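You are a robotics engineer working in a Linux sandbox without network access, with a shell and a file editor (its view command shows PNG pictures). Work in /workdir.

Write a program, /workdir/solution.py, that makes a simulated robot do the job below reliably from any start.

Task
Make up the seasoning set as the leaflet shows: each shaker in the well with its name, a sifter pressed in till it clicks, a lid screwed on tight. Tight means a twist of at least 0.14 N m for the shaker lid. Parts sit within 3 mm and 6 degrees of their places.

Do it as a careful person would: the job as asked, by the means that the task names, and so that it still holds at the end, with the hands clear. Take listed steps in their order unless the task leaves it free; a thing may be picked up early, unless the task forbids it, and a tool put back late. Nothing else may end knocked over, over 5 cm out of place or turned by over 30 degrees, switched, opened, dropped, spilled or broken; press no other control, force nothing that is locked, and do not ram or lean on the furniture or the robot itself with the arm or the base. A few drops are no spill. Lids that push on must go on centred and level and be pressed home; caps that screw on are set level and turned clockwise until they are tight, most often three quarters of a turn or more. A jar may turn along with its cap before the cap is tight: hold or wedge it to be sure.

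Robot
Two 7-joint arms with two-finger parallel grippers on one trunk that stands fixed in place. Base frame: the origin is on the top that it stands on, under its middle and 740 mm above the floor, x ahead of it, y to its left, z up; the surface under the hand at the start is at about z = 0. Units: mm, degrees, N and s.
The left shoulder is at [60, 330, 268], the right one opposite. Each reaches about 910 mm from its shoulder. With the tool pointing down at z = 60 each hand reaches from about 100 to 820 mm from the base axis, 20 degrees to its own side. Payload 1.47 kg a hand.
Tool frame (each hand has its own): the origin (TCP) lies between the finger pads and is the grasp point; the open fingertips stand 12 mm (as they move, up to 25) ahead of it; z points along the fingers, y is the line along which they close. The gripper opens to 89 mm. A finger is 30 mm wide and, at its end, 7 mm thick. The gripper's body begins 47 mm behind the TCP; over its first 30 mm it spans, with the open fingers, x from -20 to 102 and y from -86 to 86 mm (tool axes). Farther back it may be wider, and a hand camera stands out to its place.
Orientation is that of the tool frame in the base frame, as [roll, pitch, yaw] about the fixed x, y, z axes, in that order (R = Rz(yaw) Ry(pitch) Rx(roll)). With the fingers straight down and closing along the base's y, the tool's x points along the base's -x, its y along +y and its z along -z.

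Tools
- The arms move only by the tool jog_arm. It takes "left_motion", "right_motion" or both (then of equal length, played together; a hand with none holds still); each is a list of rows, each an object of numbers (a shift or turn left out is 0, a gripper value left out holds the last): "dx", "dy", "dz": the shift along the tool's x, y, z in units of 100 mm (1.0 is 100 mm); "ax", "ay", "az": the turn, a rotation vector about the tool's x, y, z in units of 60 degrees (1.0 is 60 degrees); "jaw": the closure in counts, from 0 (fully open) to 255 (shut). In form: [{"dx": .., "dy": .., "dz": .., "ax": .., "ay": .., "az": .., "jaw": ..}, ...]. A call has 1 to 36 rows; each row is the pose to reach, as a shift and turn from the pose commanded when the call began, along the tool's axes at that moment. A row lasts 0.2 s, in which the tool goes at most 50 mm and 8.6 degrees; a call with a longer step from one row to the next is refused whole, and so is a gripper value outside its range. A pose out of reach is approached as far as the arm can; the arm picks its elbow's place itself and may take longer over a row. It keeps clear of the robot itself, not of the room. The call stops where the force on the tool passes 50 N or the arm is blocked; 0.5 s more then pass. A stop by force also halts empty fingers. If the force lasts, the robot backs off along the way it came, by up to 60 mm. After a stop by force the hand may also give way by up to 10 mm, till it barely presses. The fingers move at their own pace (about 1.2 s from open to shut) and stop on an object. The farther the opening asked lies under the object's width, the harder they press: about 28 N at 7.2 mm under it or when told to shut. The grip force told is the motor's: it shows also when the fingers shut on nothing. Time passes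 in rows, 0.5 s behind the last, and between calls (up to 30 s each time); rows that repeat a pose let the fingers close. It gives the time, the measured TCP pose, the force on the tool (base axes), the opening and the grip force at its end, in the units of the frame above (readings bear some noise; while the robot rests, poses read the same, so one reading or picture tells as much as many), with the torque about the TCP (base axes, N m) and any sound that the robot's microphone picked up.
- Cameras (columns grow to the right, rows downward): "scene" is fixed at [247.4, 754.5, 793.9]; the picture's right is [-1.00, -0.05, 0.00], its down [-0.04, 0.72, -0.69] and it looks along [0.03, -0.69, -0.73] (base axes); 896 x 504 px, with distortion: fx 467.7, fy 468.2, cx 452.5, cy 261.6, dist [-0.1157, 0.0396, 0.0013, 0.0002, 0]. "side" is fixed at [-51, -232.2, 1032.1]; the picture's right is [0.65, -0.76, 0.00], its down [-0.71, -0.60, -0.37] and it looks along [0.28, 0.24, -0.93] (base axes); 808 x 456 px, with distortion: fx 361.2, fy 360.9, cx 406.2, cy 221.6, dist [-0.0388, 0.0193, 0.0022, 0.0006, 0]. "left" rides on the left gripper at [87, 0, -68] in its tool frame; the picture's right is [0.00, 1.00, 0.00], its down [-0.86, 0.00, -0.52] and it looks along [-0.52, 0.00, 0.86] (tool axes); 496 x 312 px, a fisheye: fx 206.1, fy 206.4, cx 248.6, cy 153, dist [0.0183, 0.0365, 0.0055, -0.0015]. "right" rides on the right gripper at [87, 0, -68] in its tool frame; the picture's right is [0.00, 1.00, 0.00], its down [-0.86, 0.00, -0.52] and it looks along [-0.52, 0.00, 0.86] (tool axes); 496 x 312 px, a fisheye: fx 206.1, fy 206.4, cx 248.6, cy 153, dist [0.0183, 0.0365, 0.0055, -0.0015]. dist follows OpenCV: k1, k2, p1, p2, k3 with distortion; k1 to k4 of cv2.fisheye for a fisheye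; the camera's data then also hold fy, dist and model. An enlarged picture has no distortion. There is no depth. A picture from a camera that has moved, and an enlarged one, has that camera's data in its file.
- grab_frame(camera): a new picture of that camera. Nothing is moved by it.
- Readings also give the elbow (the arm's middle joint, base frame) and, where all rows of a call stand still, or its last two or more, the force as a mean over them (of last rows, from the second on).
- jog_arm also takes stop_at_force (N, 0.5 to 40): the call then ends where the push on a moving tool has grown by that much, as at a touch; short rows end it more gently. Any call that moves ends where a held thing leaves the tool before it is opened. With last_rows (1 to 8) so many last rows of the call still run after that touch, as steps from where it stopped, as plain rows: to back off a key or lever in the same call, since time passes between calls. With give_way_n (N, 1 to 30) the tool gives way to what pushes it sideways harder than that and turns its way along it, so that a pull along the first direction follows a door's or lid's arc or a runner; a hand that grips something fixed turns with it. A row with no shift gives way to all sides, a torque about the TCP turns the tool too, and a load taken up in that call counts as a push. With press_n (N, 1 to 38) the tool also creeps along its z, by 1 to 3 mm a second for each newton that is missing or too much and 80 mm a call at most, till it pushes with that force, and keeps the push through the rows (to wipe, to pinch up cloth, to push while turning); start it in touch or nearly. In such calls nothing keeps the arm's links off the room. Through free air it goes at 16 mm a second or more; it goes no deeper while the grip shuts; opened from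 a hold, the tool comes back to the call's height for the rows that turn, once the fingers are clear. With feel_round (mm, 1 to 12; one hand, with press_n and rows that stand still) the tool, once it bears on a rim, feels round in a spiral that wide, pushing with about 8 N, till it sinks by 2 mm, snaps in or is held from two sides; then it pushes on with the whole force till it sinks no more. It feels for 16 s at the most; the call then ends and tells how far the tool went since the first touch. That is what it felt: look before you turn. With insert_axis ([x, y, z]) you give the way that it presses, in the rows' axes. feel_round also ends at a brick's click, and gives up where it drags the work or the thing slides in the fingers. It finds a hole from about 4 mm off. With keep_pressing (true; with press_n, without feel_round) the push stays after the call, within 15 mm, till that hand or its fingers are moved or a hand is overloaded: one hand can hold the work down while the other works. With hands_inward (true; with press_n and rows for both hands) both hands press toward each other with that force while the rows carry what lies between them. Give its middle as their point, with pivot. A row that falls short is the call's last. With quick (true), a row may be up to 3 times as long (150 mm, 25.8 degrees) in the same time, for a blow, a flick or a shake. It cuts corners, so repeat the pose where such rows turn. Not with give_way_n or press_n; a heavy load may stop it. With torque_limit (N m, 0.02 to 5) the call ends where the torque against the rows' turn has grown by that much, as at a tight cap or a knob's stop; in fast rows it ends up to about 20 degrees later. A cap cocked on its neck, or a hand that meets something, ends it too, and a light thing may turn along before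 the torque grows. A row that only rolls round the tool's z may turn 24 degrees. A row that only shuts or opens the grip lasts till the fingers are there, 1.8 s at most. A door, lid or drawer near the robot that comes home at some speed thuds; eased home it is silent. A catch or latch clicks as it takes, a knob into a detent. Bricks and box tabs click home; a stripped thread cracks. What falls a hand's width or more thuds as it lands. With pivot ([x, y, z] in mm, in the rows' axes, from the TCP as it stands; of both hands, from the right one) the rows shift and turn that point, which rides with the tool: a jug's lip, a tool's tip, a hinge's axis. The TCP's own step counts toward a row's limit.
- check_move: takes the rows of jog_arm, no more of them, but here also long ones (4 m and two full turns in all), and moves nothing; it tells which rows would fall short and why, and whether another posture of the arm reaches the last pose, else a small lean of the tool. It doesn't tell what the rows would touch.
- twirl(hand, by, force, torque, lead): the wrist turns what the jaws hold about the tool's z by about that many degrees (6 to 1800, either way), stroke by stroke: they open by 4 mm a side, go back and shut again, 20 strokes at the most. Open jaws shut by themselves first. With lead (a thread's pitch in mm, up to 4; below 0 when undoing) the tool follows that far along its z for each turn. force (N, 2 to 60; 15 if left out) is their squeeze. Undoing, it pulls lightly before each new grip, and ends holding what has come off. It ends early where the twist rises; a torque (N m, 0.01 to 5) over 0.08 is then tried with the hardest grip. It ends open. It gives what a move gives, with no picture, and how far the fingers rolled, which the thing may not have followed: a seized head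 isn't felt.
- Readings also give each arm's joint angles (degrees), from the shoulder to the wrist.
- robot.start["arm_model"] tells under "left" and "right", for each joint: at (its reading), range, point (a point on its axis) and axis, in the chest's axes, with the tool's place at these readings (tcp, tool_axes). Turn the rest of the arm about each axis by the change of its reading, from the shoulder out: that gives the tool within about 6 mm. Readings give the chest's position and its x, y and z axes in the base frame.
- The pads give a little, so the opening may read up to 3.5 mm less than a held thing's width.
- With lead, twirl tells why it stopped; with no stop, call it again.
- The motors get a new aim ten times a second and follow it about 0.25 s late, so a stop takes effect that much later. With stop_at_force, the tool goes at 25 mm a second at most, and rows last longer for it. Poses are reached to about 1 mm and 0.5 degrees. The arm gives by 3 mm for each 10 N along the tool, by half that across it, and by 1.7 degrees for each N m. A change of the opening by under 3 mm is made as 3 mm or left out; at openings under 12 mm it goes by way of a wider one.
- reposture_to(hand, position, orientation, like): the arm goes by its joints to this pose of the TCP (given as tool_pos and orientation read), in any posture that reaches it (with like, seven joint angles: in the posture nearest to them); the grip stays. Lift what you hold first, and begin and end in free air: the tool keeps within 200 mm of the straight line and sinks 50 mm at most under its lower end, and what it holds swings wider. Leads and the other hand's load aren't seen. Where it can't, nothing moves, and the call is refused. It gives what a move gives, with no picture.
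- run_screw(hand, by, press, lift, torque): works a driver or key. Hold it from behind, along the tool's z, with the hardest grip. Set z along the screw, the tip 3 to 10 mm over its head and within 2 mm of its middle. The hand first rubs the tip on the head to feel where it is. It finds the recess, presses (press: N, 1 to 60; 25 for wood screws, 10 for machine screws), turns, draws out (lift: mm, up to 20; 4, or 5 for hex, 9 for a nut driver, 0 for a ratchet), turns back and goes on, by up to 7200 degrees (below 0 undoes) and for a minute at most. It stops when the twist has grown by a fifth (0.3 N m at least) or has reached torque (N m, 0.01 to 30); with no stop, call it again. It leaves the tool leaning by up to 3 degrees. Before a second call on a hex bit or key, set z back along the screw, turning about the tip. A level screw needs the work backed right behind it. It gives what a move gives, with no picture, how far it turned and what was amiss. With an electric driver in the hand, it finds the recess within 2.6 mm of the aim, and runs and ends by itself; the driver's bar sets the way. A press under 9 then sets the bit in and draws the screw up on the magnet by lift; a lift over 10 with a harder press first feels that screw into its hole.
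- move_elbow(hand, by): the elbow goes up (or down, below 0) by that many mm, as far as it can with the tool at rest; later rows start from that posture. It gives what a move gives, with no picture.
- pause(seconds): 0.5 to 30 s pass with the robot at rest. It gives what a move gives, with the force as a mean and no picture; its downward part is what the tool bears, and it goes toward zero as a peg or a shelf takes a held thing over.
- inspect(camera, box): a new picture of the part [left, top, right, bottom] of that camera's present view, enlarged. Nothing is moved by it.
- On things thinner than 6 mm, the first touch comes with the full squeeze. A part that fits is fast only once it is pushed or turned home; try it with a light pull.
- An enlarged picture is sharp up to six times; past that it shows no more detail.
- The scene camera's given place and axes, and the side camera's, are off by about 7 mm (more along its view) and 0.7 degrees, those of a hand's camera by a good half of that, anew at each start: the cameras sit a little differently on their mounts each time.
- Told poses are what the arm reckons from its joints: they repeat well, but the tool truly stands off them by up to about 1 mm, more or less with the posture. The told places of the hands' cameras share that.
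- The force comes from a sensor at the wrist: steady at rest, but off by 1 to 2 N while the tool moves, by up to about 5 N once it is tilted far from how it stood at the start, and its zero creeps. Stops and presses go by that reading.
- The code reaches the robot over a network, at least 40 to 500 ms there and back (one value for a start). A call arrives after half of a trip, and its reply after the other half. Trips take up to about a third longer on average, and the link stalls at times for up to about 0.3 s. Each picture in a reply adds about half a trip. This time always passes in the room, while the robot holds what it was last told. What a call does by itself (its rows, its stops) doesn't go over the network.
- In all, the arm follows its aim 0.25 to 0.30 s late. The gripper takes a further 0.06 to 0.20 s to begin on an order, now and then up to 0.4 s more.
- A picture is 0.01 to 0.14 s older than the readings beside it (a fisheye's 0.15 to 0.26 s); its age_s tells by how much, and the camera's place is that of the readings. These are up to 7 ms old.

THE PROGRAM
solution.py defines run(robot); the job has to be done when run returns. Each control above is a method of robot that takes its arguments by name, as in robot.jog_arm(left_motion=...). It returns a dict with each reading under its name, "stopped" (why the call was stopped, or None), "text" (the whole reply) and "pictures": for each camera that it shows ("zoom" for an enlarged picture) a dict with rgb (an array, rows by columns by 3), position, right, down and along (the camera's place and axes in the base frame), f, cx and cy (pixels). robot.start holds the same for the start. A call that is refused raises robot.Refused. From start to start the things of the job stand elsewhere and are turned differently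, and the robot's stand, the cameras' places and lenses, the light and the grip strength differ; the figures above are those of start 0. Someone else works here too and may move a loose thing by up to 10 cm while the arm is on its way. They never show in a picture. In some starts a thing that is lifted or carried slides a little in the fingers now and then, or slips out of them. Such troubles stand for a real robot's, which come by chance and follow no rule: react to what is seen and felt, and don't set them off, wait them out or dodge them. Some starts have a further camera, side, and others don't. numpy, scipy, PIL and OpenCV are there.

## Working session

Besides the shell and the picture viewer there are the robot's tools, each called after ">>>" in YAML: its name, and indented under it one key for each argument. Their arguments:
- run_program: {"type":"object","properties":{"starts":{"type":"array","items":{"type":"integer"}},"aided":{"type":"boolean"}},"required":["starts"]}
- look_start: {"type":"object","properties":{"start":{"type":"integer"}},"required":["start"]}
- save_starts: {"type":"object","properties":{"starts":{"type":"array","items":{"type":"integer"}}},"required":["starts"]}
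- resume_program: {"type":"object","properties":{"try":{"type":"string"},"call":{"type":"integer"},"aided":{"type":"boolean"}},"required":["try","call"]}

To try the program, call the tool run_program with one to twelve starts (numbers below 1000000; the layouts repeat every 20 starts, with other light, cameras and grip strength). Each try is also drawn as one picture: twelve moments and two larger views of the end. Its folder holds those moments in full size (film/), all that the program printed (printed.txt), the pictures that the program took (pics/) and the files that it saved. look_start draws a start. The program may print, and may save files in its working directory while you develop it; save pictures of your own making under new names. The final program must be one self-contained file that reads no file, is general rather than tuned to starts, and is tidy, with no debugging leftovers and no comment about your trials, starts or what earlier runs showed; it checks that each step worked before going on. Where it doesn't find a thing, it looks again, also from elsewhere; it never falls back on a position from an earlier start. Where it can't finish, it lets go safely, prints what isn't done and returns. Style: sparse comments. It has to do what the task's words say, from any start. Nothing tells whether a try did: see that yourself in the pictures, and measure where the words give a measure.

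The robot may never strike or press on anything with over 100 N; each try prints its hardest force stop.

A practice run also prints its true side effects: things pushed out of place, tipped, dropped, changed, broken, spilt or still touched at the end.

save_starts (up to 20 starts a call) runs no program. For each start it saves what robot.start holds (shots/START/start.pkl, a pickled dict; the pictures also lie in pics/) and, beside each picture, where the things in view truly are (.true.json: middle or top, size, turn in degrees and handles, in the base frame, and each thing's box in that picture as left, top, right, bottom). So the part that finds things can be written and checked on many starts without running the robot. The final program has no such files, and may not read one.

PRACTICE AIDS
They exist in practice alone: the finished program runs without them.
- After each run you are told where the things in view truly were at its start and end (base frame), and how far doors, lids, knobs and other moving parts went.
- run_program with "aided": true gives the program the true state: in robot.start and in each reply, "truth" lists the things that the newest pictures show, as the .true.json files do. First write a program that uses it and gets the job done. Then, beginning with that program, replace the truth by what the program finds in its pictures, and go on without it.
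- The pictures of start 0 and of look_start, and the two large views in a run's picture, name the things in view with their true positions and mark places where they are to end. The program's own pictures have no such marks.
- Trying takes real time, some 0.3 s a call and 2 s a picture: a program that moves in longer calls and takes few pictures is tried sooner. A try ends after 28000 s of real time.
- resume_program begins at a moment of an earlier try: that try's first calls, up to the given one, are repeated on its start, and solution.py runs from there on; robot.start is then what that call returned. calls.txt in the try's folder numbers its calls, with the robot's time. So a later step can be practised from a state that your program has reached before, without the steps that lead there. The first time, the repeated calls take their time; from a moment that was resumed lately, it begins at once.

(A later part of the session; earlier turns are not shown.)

>>> run_program:
  starts: [460,461,462,463,465,467,468,472,474,477]
  aided: true

```text
start 460: the program ran to its end; ended at 1480 s after 975 calls; force stops 0; side effects: none; picture: runs/043_start460/film.png
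truly, at the start (base frame, mm): seasoning block middle [307.0, 78.0, 15.0], turned -95.0 degrees; garlic shaker middle [321.0, 443.0, 46.0], turned -81.0 degrees; paprika shaker middle [258.0, 425.0, 46.0], turned 78.0 degrees; basil shaker middle [448.0, 426.0, 21.0], turned 38.0 degrees; pepper shaker middle [262.0, 288.0, 46.0], turned 1.0 degrees; sifter middle [253.0, -143.0, 16.0], turned 90.0 degrees; sifter middle [126.0, -240.0, 6.0], turned 17.0 degrees; sifter middle [353.0, -119.0, 16.0], turned 59.0 degrees; sifter middle [313.0, -207.0, 16.0], turned 110.0 degrees; shaker lid middle [220.0, -321.0, 16.0], turned -10.0 degrees; shaker lid middle [298.0, -274.0, 20.0], turned 166.0 degrees; shaker lid middle [428.0, -275.0, 20.0], turned 159.0 degrees; shaker lid middle [424.0, -142.0, 20.0], turned -61.0 degrees; seasoning set leaflet middle [562.0, 198.0, 133.0], turned -90.0 degrees; shaker board middle [310.0, 374.0, 5.0], turned -87.0 degrees; lid board middle [325.0, -215.0, 5.0], turned -90.0 degrees
truly, at the end (base frame, mm): seasoning block middle [307.0, 78.0, 15.0], turned -95.0 degrees; garlic shaker middle [330.0, 188.0, 46.0], turned -95.0 degrees; paprika shaker middle [323.0, 114.0, 46.0], turned -95.0 degrees; basil shaker middle [316.0, 40.0, 46.0], turned -95.0 degrees; pepper shaker middle [310.0, -35.0, 46.0], turned -5.0 degrees; sifter middle [316.0, 40.0, 81.0], turned 114.0 degrees; sifter middle [310.0, -35.0, 81.0], turned 175.0 degrees; sifter middle [330.0, 188.0, 81.0], turned -125.0 degrees; sifter middle [323.0, 114.0, 81.0], turned 40.0 degrees; shaker lid middle [220.0, -321.0, 16.0], turned -10.0 degrees; shaker lid middle [298.0, -274.0, 20.0], turned 166.0 degrees; shaker lid middle [428.0, -275.0, 20.0], turned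 159.0 degrees; shaker lid middle [424.0, -142.0, 20.0], turned -61.0 degrees; lid board middle [325.0, -215.0, 5.0], turned -90.0 degrees; seasoning set leaflet middle [562.0, 198.0, 133.0], turned -90.0 degrees; shaker board middle [310.0, 374.0, 5.0], turned -87.0 degrees
the paprika has slipped out of the fingers
the basil has slipped out of the fingers
the sifter has slipped out of the fingers
the lid is not where it was thought to be
the sifter is not where it was thought to be
the fingers did not get round the gap
test over

start 461: the program ran to its end; ended at 1695 s after 1119 calls; force stops 1, the hardest at 58 N; side effects: none; picture: runs/043_start461/film.png
truly, at the start (base frame, mm): seasoning block middle [261.0, 155.0, 15.0], turned -97.0 degrees; garlic shaker middle [341.0, 502.0, 46.0], turned -113.0 degrees; paprika shaker middle [276.0, 481.0, 46.0], turned 95.0 degrees; basil shaker middle [397.0, 396.0, 21.0], turned -76.0 degrees; pepper shaker middle [277.0, 359.0, 46.0], turned 16.0 degrees; sifter middle [203.0, -93.0, 16.0], turned 90.0 degrees; sifter middle [42.0, -217.0, 6.0], turned -22.0 degrees; sifter middle [299.0, -104.0, 16.0], turned 85.0 degrees; sifter middle [275.0, -165.0, 16.0], turned 90.0 degrees; shaker lid middle [207.0, -261.0, 20.0], turned -29.0 degrees; shaker lid middle [304.0, -264.0, 20.0], turned -179.0 degrees; shaker lid middle [377.0, -55.0, 16.0], turned 34.0 degrees; shaker lid middle [372.0, -192.0, 20.0], turned 44.0 degrees; seasoning set leaflet middle [527.0, 160.0, 133.0], turned -90.0 degrees; lid board middle [275.0, -165.0, 5.0], turned -90.0 degrees; basil plant middle [575.0, -461.0, 125.0], turned -90.0 degrees
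truly, at the end (base frame, mm): seasoning block middle [261.0, 155.0, 15.0], turned -97.0 degrees; garlic shaker middle [286.0, 265.0, 46.0], turned 83.0 degrees; paprika shaker middle [277.0, 191.0, 46.0], turned -7.0 degrees; basil shaker middle [268.0, 116.0, 46.0], turned -97.0 degrees; pepper shaker middle [260.0, 41.0, 46.0], turned -7.0 degrees; sifter middle [286.0, 265.0, 81.0], turned -95.0 degrees; sifter middle [260.0, 41.0, 81.0], turned 23.0 degrees; sifter middle [268.0, 116.0, 81.0], turned -37.0 degrees; sifter middle [277.0, 191.0, 81.0], turned -127.0 degrees; shaker lid middle [207.0, -261.0, 20.0], turned -29.0 degrees; shaker lid middle [304.0, -264.0, 20.0], turned -179.0 degrees; shaker lid middle [377.0, -55.0, 16.0], turned 34.0 degrees; shaker lid middle [372.0, -192.0, 20.0], turned 44.0 degrees; lid board middle [275.0, -165.0, 5.0], turned -90.0 degrees; seasoning set leaflet middle [527.0, 160.0, 133.0], turned -90.0 degrees; basil plant middle [575.0, -461.0, 125.0], turned -90.0 degrees
the paprika has slipped out of the fingers
the paprika has been moved
the shaker is not where it was thought to be
the basil has slipped out of the fingers
the sifter has slipped out of the fingers
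reposture_to was refused: it found no way there; nothing moved
test over

start 462: the program ran to its end; ended at 2190 s after 1308 calls; force stops 0; side effects: none; picture: runs/043_start462/film.png
truly, at the start (base frame, mm): seasoning block middle [309.0, 91.0, 15.0], turned -92.0 degrees; garlic shaker middle [374.0, 415.0, 46.0], turned -160.0 degrees; paprika shaker middle [312.0, 413.0, 46.0], turned 12.0 degrees; basil shaker middle [394.0, 328.0, 46.0], turned 31.0 degrees; pepper shaker middle [296.0, 346.0, 46.0], turned -156.0 degrees; sifter middle [180.0, -50.0, 6.0], turned -84.0 degrees; sifter middle [253.0, -215.0, 16.0], turned 90.0 degrees; sifter middle [389.0, -200.0, 16.0], turned -33.0 degrees; sifter middle [317.0, -252.0, 16.0], turned 105.0 degrees; shaker lid middle [238.0, -273.0, 20.0], turned 154.0 degrees; shaker lid middle [321.0, -318.0, 20.0], turned -105.0 degrees; shaker lid middle [398.0, -108.0, 20.0], turned -128.0 degrees; shaker lid middle [406.0, -299.0, 20.0], turned 167.0 degrees; lid board middle [325.0, -215.0, 5.0], turned -90.0 degrees; seasoning set leaflet middle [581.0, 173.0, 133.0], turned -79.0 degrees; shaker board middle [303.0, 376.0, 5.0], turned -82.0 degrees
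truly, at the end (base frame, mm): seasoning block middle [310.0, 91.0, 15.0], turned -92.0 degrees; garlic shaker middle [326.0, 203.0, 46.0], turned 178.0 degrees; paprika shaker middle [324.0, 128.0, 46.0], turned 87.0 degrees; basil shaker middle [321.0, 53.0, 46.0], turned -92.0 degrees; pepper shaker middle [318.0, -21.0, 46.0], turned -92.0 degrees; sifter middle [324.0, 128.0, 81.0], turned 43.0 degrees; sifter middle [318.0, -21.0, 81.0], turned 27.0 degrees; sifter middle [326.0, 203.0, 81.0], turned -167.0 degrees; sifter middle [321.0, 53.0, 81.0], turned -32.0 degrees; shaker lid middle [238.0, -273.0, 20.0], turned 154.0 degrees; shaker lid middle [321.0, -318.0, 20.0], turned -105.0 degrees; shaker lid middle [398.0, -108.0, 20.0], turned -128.0 degrees; shaker lid middle [406.0, -299.0, 20.0], turned 167.0 degrees; lid board middle [325.0, -215.0, 5.0], turned -90.0 degrees; seasoning set leaflet middle [581.0, 173.0, 133.0], turned -79.0 degrees; shaker board middle [303.0, 376.0, 5.0], turned -82.0 degrees
the garlic has slipped out of the fingers
the pepper has slipped out of the fingers
the pepper has been moved
the shaker is not where it was thought to be
the sifter has slipped out of the fingers
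the sifter did not go in
the lid is not where it was thought to be
the sifter is not where it was thought to be
the fingers did not get round the gap
test over

start 463: the program ran to its end; ended at 1802 s after 1120 calls; force stops 0; side effects: none; picture: runs/043_start463/film.png
truly, at the start (base frame, mm): seasoning block middle [300.0, 103.0, 15.0], turned -84.0 degrees; garlic shaker middle [366.0, 472.0, 46.0], turned -106.0 degrees; paprika shaker middle [274.0, 426.0, 46.0], turned -98.0 degrees; basil shaker middle [347.0, 311.0, 46.0], turned 79.0 degrees; pepper shaker middle [255.0, 356.0, 46.0], turned 1.0 degrees; sifter middle [255.0, -143.0, 16.0], turned 90.0 degrees; sifter middle [254.0, -215.0, 16.0], turned 90.0 degrees; sifter middle [345.0, -126.0, 16.0], turned 1.0 degrees; sifter middle [366.0, -231.0, 16.0], turned -3.0 degrees; shaker lid middle [193.0, -274.0, 10.0], turned -157.0 degrees; shaker lid middle [326.0, -287.0, 20.0], turned 90.0 degrees; shaker lid middle [401.0, -169.0, 20.0], turned -166.0 degrees; shaker lid middle [408.0, -309.0, 20.0], turned 178.0 degrees; seasoning set leaflet middle [568.0, 84.0, 133.0], turned -87.0 degrees; lid board middle [326.0, -215.0, 5.0], turned -90.0 degrees; shaker board middle [320.0, 380.0, 5.0], turned -90.0 degrees
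truly, at the end (base frame, mm): seasoning block middle [300.0, 103.0, 15.0], turned -84.0 degrees; garlic shaker middle [301.0, 215.0, 46.0], turned 96.0 degrees; paprika shaker middle [309.0, 141.0, 46.0], turned -174.0 degrees; basil shaker middle [316.0, 66.0, 46.0], turned 5.0 degrees; pepper shaker middle [324.0, -8.0, 46.0], turned 6.0 degrees; sifter middle [309.0, 141.0, 81.0], turned 141.0 degrees; sifter middle [324.0, -8.0, 81.0], turned 170.0 degrees; sifter middle [301.0, 215.0, 81.0], turned -39.0 degrees; sifter middle [316.0, 66.0, 81.0], turned 65.0 degrees; shaker lid middle [193.0, -274.0, 10.0], turned -157.0 degrees; shaker lid middle [326.0, -287.0, 20.0], turned 90.0 degrees; shaker lid middle [401.0, -169.0, 20.0], turned -166.0 degrees; shaker lid middle [408.0, -309.0, 20.0], turned 178.0 degrees; lid board middle [326.0, -215.0, 5.0], turned -90.0 degrees; seasoning set leaflet middle [568.0, 84.0, 133.0], turned -87.0 degrees; basil plant middle [625.0, -511.0, 125.0], turned -90.0 degrees
the basil has slipped out of the fingers
the pepper has slipped out of the fingers
the sifter has slipped out of the fingers
the lid is not where it was thought to be
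the sifter is not where it was thought to be
the fingers did not get round the gap
the sifter did not go in
test over

start 465: the program ran to its end; ended at 1695 s after 1087 calls; force stops 0; side effects: none; picture: runs/043_start465/film.png
truly, at the start (base frame, mm): seasoning block middle [323.0, 193.0, 15.0], turned -92.0 degrees; garlic shaker middle [367.0, 577.0, 46.0], turned 110.0 degrees; paprika shaker middle [284.0, 526.0, 46.0], turned 76.0 degrees; basil shaker middle [363.0, 439.0, 46.0], turned -89.0 degrees; pepper shaker middle [294.0, 460.0, 46.0], turned 118.0 degrees; sifter middle [218.0, 73.0, 6.0], turned -38.0 degrees; sifter middle [114.0, -216.0, 6.0], turned -176.0 degrees; sifter middle [427.0, -169.0, 16.0], turned -169.0 degrees; sifter middle [325.0, -33.0, 16.0], turned -71.0 degrees; shaker lid middle [257.0, -156.0, 20.0], turned -89.0 degrees; shaker lid middle [319.0, -218.0, 20.0], turned 161.0 degrees; shaker lid middle [430.0, 0.0, 16.0], turned 170.0 degrees; shaker lid middle [397.0, -115.0, 20.0], turned 90.0 degrees; lid board middle [325.0, -115.0, 5.0], turned -90.0 degrees; seasoning set leaflet middle [566.0, 260.0, 133.0], turned -86.0 degrees; shaker board middle [319.0, 487.0, 5.0], turned -92.0 degrees
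truly, at the end (base frame, mm): seasoning block middle [323.0, 193.0, 15.0], turned -92.0 degrees; garlic shaker middle [340.0, 304.0, 46.0], turned -2.0 degrees; paprika shaker middle [336.0, 230.0, 46.0], turned -3.0 degrees; basil shaker middle [334.0, 154.0, 46.0], turned -92.0 degrees; pepper shaker middle [332.0, 80.0, 46.0], turned -92.0 degrees; sifter middle [340.0, 304.0, 81.0], turned -62.0 degrees; sifter middle [334.0, 154.0, 81.0], turned -167.0 degrees; sifter middle [336.0, 230.0, 81.0], turned -107.0 degrees; sifter middle [332.0, 80.0, 81.0], turned 163.0 degrees; shaker lid middle [257.0, -156.0, 20.0], turned -89.0 degrees; shaker lid middle [319.0, -218.0, 20.0], turned 161.0 degrees; shaker lid middle [430.0, 0.0, 16.0], turned 170.0 degrees; shaker lid middle [397.0, -115.0, 20.0], turned 90.0 degrees; lid board middle [325.0, -115.0, 5.0], turned -90.0 degrees; seasoning set leaflet middle [566.0, 260.0, 133.0], turned -86.0 degrees; shaker board middle [319.0, 487.0, 5.0], turned -92.0 degrees
the basil has slipped out of the fingers
the pepper has slipped out of the fingers
the sifter has slipped out of the fingers
the sifter did not go in
test over

start 467: the program ran to its end; ended at 2035 s after 1096 calls; force stops 0; side effects: none; picture: runs/043_start467/film.png
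truly, at the start (base frame, mm): seasoning block middle [270.0, 127.0, 15.0], turned -86.0 degrees; garlic shaker middle [315.0, 575.0, 21.0], turned -166.0 degrees; paprika shaker middle [254.0, 449.0, 46.0], turned 38.0 degrees; basil shaker middle [362.0, 363.0, 46.0], turned -81.0 degrees; pepper shaker middle [269.0, 333.0, 46.0], turned -176.0 degrees; sifter middle [203.0, -93.0, 16.0], turned 90.0 degrees; sifter middle [53.0, -179.0, 6.0], turned 7.0 degrees; sifter middle [275.0, -104.0, 16.0], turned 46.0 degrees; sifter middle [314.0, -179.0, 16.0], turned -80.0 degrees; shaker lid middle [172.0, -271.0, 17.0], turned -164.0 degrees; shaker lid middle [244.0, -282.0, 18.0], turned 40.0 degrees; shaker lid middle [374.0, -132.0, 20.0], turned 108.0 degrees; shaker lid middle [337.0, -282.0, 17.0], turned -95.0 degrees; seasoning set leaflet middle [522.0, 256.0, 133.0], turned -92.0 degrees; lid board middle [275.0, -165.0, 5.0], turned -90.0 degrees; shaker board middle [274.0, 424.0, 5.0], turned -86.0 degrees
truly, at the end (base frame, mm): seasoning block middle [270.0, 127.0, 15.0], turned -86.0 degrees; garlic shaker middle [275.0, 241.0, 46.0], turned 4.0 degrees; paprika shaker middle [280.0, 165.0, 46.0], turned 4.0 degrees; basil shaker middle [285.0, 91.0, 46.0], turned -176.0 degrees; pepper shaker middle [291.0, 15.0, 46.0], turned 94.0 degrees; sifter middle [275.0, 241.0, 81.0], turned 80.0 degrees; sifter middle [285.0, 91.0, 81.0], turned 124.0 degrees; sifter middle [280.0, 165.0, 81.0], turned 155.0 degrees; sifter middle [291.0, 15.0, 81.0], turned -101.0 degrees; shaker lid middle [172.0, -272.0, 17.0], turned -164.0 degrees; shaker lid middle [244.0, -282.0, 18.0], turned 40.0 degrees; shaker lid middle [374.0, -132.0, 20.0], turned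 108.0 degrees; shaker lid middle [337.0, -282.0, 17.0], turned -95.0 degrees; lid board middle [275.0, -165.0, 5.0], turned -90.0 degrees; basil plant middle [575.0, -461.0, 125.0], turned -90.0 degrees; seasoning set leaflet middle [522.0, 256.0, 133.0], turned -92.0 degrees
the paprika has slipped out of the fingers
the pepper has slipped out of the fingers
the garlic has slipped out of the fingers
the sifter has slipped out of the fingers
test over

start 468: the program ran to its end; ended at 1912 s after 1091 calls; force stops 0; side effects: none; picture: runs/043_start468/film.png
truly, at the start (base frame, mm): seasoning block middle [219.0, 202.0, 15.0], turned -87.0 degrees; garlic shaker middle [322.0, 554.0, 46.0], turned -58.0 degrees; paprika shaker middle [241.0, 523.0, 46.0], turned -4.0 degrees; basil shaker middle [259.0, 437.0, 46.0], turned -95.0 degrees; pepper shaker middle [171.0, 573.0, 46.0], turned 106.0 degrees; sifter middle [153.0, -43.0, 16.0], turned 90.0 degrees; sifter middle [153.0, -115.0, 16.0], turned 90.0 degrees; sifter middle [191.0, -169.0, 16.0], turned 14.0 degrees; sifter middle [225.0, -115.0, 16.0], turned 90.0 degrees; shaker lid middle [85.0, -215.0, 10.0], turned -155.0 degrees; shaker lid middle [345.0, -205.0, 16.0], turned 24.0 degrees; shaker lid middle [284.0, 3.0, 17.0], turned -174.0 degrees; shaker lid middle [184.0, -236.0, 16.0], turned -64.0 degrees; lid board middle [225.0, -115.0, 5.0], turned -90.0 degrees; shaker board middle [220.0, 489.0, 5.0], turned -98.0 degrees; basil plant middle [525.0, -411.0, 125.0], turned -90.0 degrees
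truly, at the end (base frame, mm): seasoning block middle [219.0, 202.0, 15.0], turned -87.0 degrees; garlic shaker middle [225.0, 316.0, 46.0], turned 93.0 degrees; paprika shaker middle [229.0, 240.0, 46.0], turned -177.0 degrees; basil shaker middle [232.0, 166.0, 46.0], turned 3.0 degrees; pepper shaker middle [237.0, 90.0, 46.0], turned -87.0 degrees; sifter middle [232.0, 166.0, 81.0], turned 168.0 degrees; sifter middle [229.0, 240.0, 81.0], turned -42.0 degrees; sifter middle [237.0, 90.0, 81.0], turned -57.0 degrees; sifter middle [225.0, 316.0, 81.0], turned -117.0 degrees; shaker lid middle [85.0, -215.0, 10.0], turned -155.0 degrees; shaker lid middle [345.0, -205.0, 16.0], turned 24.0 degrees; shaker lid middle [284.0, 3.0, 17.0], turned -174.0 degrees; shaker lid middle [170.0, -333.0, 10.0], turned -71.0 degrees; lid board middle [225.0, -115.0, 5.0], turned -90.0 degrees; basil plant middle [525.0, -411.0, 125.0], turned -90.0 degrees; seasoning set leaflet middle [480.0, 274.0, 133.0], turned -84.0 degrees
the garlic did not go in
the pepper has slipped out of the fingers
the basil has slipped out of the fingers
the sifter has slipped out of the fingers
the fingers did not get round the sifter
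the sifter is not where it was thought to be
what might have been a sifter is a lid
the lid is not where it was thought to be
test over

start 472: the program ran to its end; ended at 2151 s after 1179 calls; force stops 0; side effects: none; picture: runs/043_start472/film.png
truly, at the start (base frame, mm): seasoning block middle [319.0, 53.0, 15.0], turned -88.0 degrees; garlic shaker middle [383.0, 406.0, 46.0], turned 80.0 degrees; paprika shaker middle [472.0, 244.0, 29.0], turned 89.0 degrees; basil shaker middle [364.0, 330.0, 46.0], turned 82.0 degrees; pepper shaker middle [279.0, 252.0, 46.0], turned 123.0 degrees; sifter middle [253.0, -193.0, 16.0], turned 90.0 degrees; sifter middle [253.0, -265.0, 16.0], turned 90.0 degrees; sifter middle [346.0, -149.0, 12.0], turned -168.0 degrees; sifter middle [326.0, -362.0, 16.0], turned 1.0 degrees; shaker lid middle [188.0, -308.0, 10.0], turned -109.0 degrees; shaker lid middle [414.0, -334.0, 20.0], turned 45.0 degrees; shaker lid middle [419.0, -237.0, 20.0], turned 54.0 degrees; shaker lid middle [334.0, -295.0, 20.0], turned -152.0 degrees; seasoning set leaflet middle [582.0, 44.0, 133.0], turned -95.0 degrees; lid board middle [325.0, -265.0, 5.0], turned -90.0 degrees; shaker board middle [320.0, 330.0, 5.0], turned -90.0 degrees
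truly, at the end (base frame, mm): seasoning block middle [319.0, 53.0, 15.0], turned -88.0 degrees; garlic shaker middle [326.0, 167.0, 46.0], turned 2.0 degrees; paprika shaker middle [330.0, 92.0, 46.0], turned -87.0 degrees; basil shaker middle [333.0, 16.0, 46.0], turned -178.0 degrees; pepper shaker middle [336.0, -59.0, 46.0], turned 92.0 degrees; sifter middle [336.0, -59.0, 81.0], turned 123.0 degrees; sifter middle [330.0, 92.0, 81.0], turned 62.0 degrees; sifter middle [333.0, 16.0, 81.0], turned -72.0 degrees; sifter middle [326.0, 167.0, 81.0], turned 121.0 degrees; shaker lid middle [188.0, -308.0, 10.0], turned -109.0 degrees; shaker lid middle [414.0, -334.0, 20.0], turned 45.0 degrees; shaker lid middle [419.0, -237.0, 20.0], turned 54.0 degrees; shaker lid middle [334.0, -295.0, 20.0], turned -152.0 degrees; lid board middle [325.0, -265.0, 5.0], turned -90.0 degrees; seasoning set leaflet middle [582.0, 44.0, 133.0], turned -95.0 degrees; basil plant middle [625.0, -561.0, 125.0], turned -90.0 degrees
the basil has slipped out of the fingers
the paprika has slipped out of the fingers
the sifter has slipped out of the fingers
the lid is not where it was thought to be
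the sifter is not where it was thought to be
test over

start 474: the program ran to its end; ended at 1220 s after 809 calls; force stops 0; side effects: none; picture: runs/043_start474/film.png
truly, at the start (base frame, mm): seasoning block middle [312.0, 105.0, 15.0], turned -84.0 degrees; garlic shaker middle [388.0, 464.0, 46.0], turned -91.0 degrees; paprika shaker middle [281.0, 423.0, 46.0], turned 113.0 degrees; basil shaker middle [424.0, 389.0, 43.0], turned -44.0 degrees; pepper shaker middle [268.0, 358.0, 46.0], turned -92.0 degrees; sifter middle [253.0, -143.0, 16.0], turned 90.0 degrees; sifter middle [253.0, -215.0, 16.0], turned 90.0 degrees; sifter middle [367.0, -212.0, 16.0], turned -143.0 degrees; sifter middle [289.0, -288.0, 16.0], turned -93.0 degrees; shaker lid middle [228.0, -294.0, 20.0], turned 30.0 degrees; shaker lid middle [434.0, -209.0, 20.0], turned -61.0 degrees; shaker lid middle [313.0, -119.0, 20.0], turned 96.0 degrees; shaker lid middle [420.0, -330.0, 17.0], turned -146.0 degrees; seasoning set leaflet middle [564.0, 96.0, 133.0], turned -89.0 degrees; lid board middle [325.0, -215.0, 5.0], turned -90.0 degrees
truly, at the end (base frame, mm): seasoning block middle [312.0, 105.0, 15.0], turned -84.0 degrees; garlic shaker middle [313.0, 217.0, 46.0], turned 96.0 degrees; paprika shaker middle [321.0, 143.0, 46.0], turned -174.0 degrees; basil shaker middle [329.0, 69.0, 46.0], turned -174.0 degrees; pepper shaker middle [337.0, -5.0, 46.0], turned 6.0 degrees; sifter middle [313.0, 217.0, 81.0], turned -24.0 degrees; sifter middle [337.0, -5.0, 81.0], turned -159.0 degrees; sifter middle [321.0, 143.0, 81.0], turned -124.0 degrees; sifter middle [329.0, 69.0, 81.0], turned -114.0 degrees; shaker lid middle [228.0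, -294.0, 20.0], turned 30.0 degrees; shaker lid middle [434.0, -209.0, 20.0], turned -61.0 degrees; shaker lid middle [313.0, -119.0, 20.0], turned 96.0 degrees; shaker lid middle [420.0, -330.0, 17.0], turned -146.0 degrees; lid board middle [325.0, -215.0, 5.0], turned -90.0 degrees; seasoning set leaflet middle [564.0, 96.0, 133.0], turned -89.0 degrees; shaker board middle [313.0, 405.0, 5.0], turned -88.0 degrees
the basil has slipped out of the fingers
the pepper has slipped out of the fingers
the sifter has slipped out of the fingers
the fingers did not get round the sifter
the sifter is not where it was thought to be
the sifter did not go in
test over

start 477: the program ran to its end; ended at 1256 s after 851 calls; force stops 0; side effects: none; picture: runs/043_start477/film.png
truly, at the start (base frame, mm): seasoning block middle [255.0, 190.0, 15.0], turned -90.0 degrees; garlic shaker middle [394.0, 486.0, 37.0], turned 79.0 degrees; paprika shaker middle [218.0, 475.0, 46.0], turned 71.0 degrees; basil shaker middle [345.0, 337.0, 21.0], turned -175.0 degrees; pepper shaker middle [221.0, 400.0, 46.0], turned -18.0 degrees; sifter middle [203.0, -43.0, 16.0], turned 90.0 degrees; sifter middle [112.0, -189.0, 6.0], turned 166.0 degrees; sifter middle [282.0, -8.0, 16.0], turned -50.0 degrees; sifter middle [254.0, -140.0, 16.0], turned -74.0 degrees; shaker lid middle [187.0, -177.0, 20.0], turned 147.0 degrees; shaker lid middle [311.0, -197.0, 20.0], turned 88.0 degrees; shaker lid middle [373.0, -44.0, 20.0], turned -35.0 degrees; shaker lid middle [376.0, -143.0, 20.0], turned 106.0 degrees; seasoning set leaflet middle [511.0, 276.0, 133.0], turned -89.0 degrees; lid board middle [275.0, -115.0, 5.0], turned -90.0 degrees
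truly, at the end (base frame, mm): seasoning block middle [255.0, 190.0, 15.0], turned -90.0 degrees; garlic shaker middle [268.0, 302.0, 46.0], turned 0.0 degrees; paprika shaker middle [268.0, 227.0, 46.0], turned 180.0 degrees; basil shaker middle [268.0, 152.0, 46.0], turned 179.0 degrees; pepper shaker middle [268.0, 77.0, 46.0], turned 90.0 degrees; sifter middle [268.0, 227.0, 81.0], turned -75.0 degrees; sifter middle [268.0, 152.0, 81.0], turned 151.0 degrees; sifter middle [268.0, 77.0, 81.0], turned -120.0 degrees; sifter middle [268.0, 302.0, 81.0], turned -120.0 degrees; shaker lid middle [187.0, -177.0, 20.0], turned 147.0 degrees; shaker lid middle [311.0, -197.0, 20.0], turned 88.0 degrees; shaker lid middle [373.0, -44.0, 20.0], turned -35.0 degrees; shaker lid middle [376.0, -143.0, 20.0], turned 106.0 degrees; lid board middle [275.0, -115.0, 5.0], turned -90.0 degrees; basil plant middle [575.0, -411.0, 125.0], turned -90.0 degrees; seasoning set leaflet middle [511.0, 276.0, 133.0], turned -89.0 degrees
the pepper has slipped out of the fingers
the basil has been moved
the shaker is not where it was thought to be
the basil has slipped out of the fingers
a shaker's label is not readable
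the sifter has slipped out of the fingers
test over
```

```bash
cd /workdir; ls; ls runs | tail -20; wc -l dev/p*.py; grep -n -i -E "force|refus|stopped" runs/043_start461/dbg.txt | head -40
```

```text
__pycache__
bak
bak_0130
bak_0300
bak_0430
bak_0700
bak_0945
bak_1000
bak_2044
bak_2230
bak_2240
bak_2345
dev
pics
runs
shots
solution.py
start0
041_start354
041_start355
042_start440
042_start441
042_start442
042_start443
042_start445
042_start447
042_start448
042_start452
043_start460
043_start461
043_start462
043_start463
043_start465
043_start467
043_start468
043_start472
043_start474
043_start477
  201 dev/p0_geom.py
  303 dev/p1_arm.py
   60 dev/p2_view.py
  213 dev/p3_fit.py
  301 dev/p4_find.py
  191 dev/p5_plan.py
  577 dev/p6_job.py
   10 dev/pm.py
 1856 total
91:   #620 put_down/go/travel/swing reposture_to [324.2 224.   85.8] w 32.4 stopped (left hand): the force on the tool passed its limit at 58 N (the readings are from after the stop); the commanded pose is now the measured one []
92:   !! put_down/go/travel/swing reposture_to reposture_to was refused: it found no way there; nothing moved
93:   !! put_down/go/travel/swing reposture_to reposture_to was refused: it found no way there; nothing moved
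94:   !! put_down/go/travel/swing reposture_to reposture_to was refused: it found no way there; nothing moved
95:   !! put_down/go/travel/swing reposture_to reposture_to was refused: it found no way there; nothing moved
96:   !! put_down/go/travel/swing reposture_to reposture_to was refused: it found no way there; nothing moved
97:   !! put_down/go/travel/swing reposture_to reposture_to was refused: it found no way there; nothing moved
98:   !! put_down/go/travel/swing reposture_to reposture_to was refused: it found no way there; nothing moved
99:   !! put_down/go/travel/swing reposture_to reposture_to was refused: it found no way there; nothing moved
100:   !! put_down/go/travel/swing reposture_to reposture_to was refused: it found no way there; nothing moved
101:   !! put_down/park/travel/swing reposture_to reposture_to was refused: it found no way there; nothing moved
102:reposture_to was refused: it found no way there; nothing moved
103:   !! put_down/go/travel/swing reposture_to reposture_to was refused: it found no way there; nothing moved
104:   !! put_down/go/travel/swing reposture_to reposture_to was refused: it found no way there; nothing moved
105:   !! put_down/go/travel/swing reposture_to reposture_to was refused: it found no way there; nothing moved
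106:   !! put_down/go/travel/swing reposture_to reposture_to was refused: it found no way there; nothing moved
107:   !! put_down/go/travel/swing reposture_to reposture_to was refused: it found no way there; nothing moved
108:   !! put_down/go/travel/swing reposture_to reposture_to was refused: it found no way there; nothing moved
109:   !! put_down/go/travel/swing reposture_to reposture_to was refused: it found no way there; nothing moved
110:   !! put_down/go/travel/swing reposture_to reposture_to was refused: it found no way there; nothing moved
111:   !! put_down/go/travel/swing reposture_to reposture_to was refused: it found no way there; nothing moved
112:   !! put_down/go/travel/swing reposture_to reposture_to was refused: it found no way there; nothing moved
113:   !! put_down/park/travel/swing reposture_to reposture_to was refused: it found no way there; nothing moved
114:reposture_to was refused: it found no way there; nothing moved
115:   !! put_down/go/travel/swing reposture_to reposture_to was refused: it found no way there; nothing moved
116:   !! put_down/go/travel/swing reposture_to reposture_to was refused: it found no way there; nothing moved
117:   !! put_down/go/travel/swing reposture_to reposture_to was refused: it found no way there; nothing moved
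118:   !! put_down/go/travel/swing reposture_to reposture_to was refused: it found no way there; nothing moved
119:   !! put_down/go/travel/swing reposture_to reposture_to was refused: it found no way there; nothing moved
120:   !! put_down/go/travel/swing reposture_to reposture_to was refused: it found no way there; nothing moved
121:   !! put_down/go/travel/swing reposture_to reposture_to was refused: it found no way there; nothing moved
122:   !! put_down/go/travel/swing reposture_to reposture_to was refused: it found no way there; nothing moved
123:   !! put_down/go/travel/swing reposture_to reposture_to was refused: it found no way there; nothing moved
124:   !! put_down/go/travel/swing reposture_to reposture_to was refused: it found no way there; nothing moved
125:   !! put_down/park/travel/swing reposture_to reposture_to was refused: it found no way there; nothing moved
126:reposture_to was refused: it found no way there; nothing moved
127:   !! put_down/go/travel/swing reposture_to reposture_to was refused: it found no way there; nothing moved
128:   !! put_down/go/travel/swing reposture_to reposture_to was refused: it found no way there; nothing moved
129:   !! put_down/go/travel/swing reposture_to reposture_to was refused: it found no way there; nothing moved
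130:   !! put_down/go/travel/swing reposture_to reposture_to was refused: it found no way there; nothing moved
```

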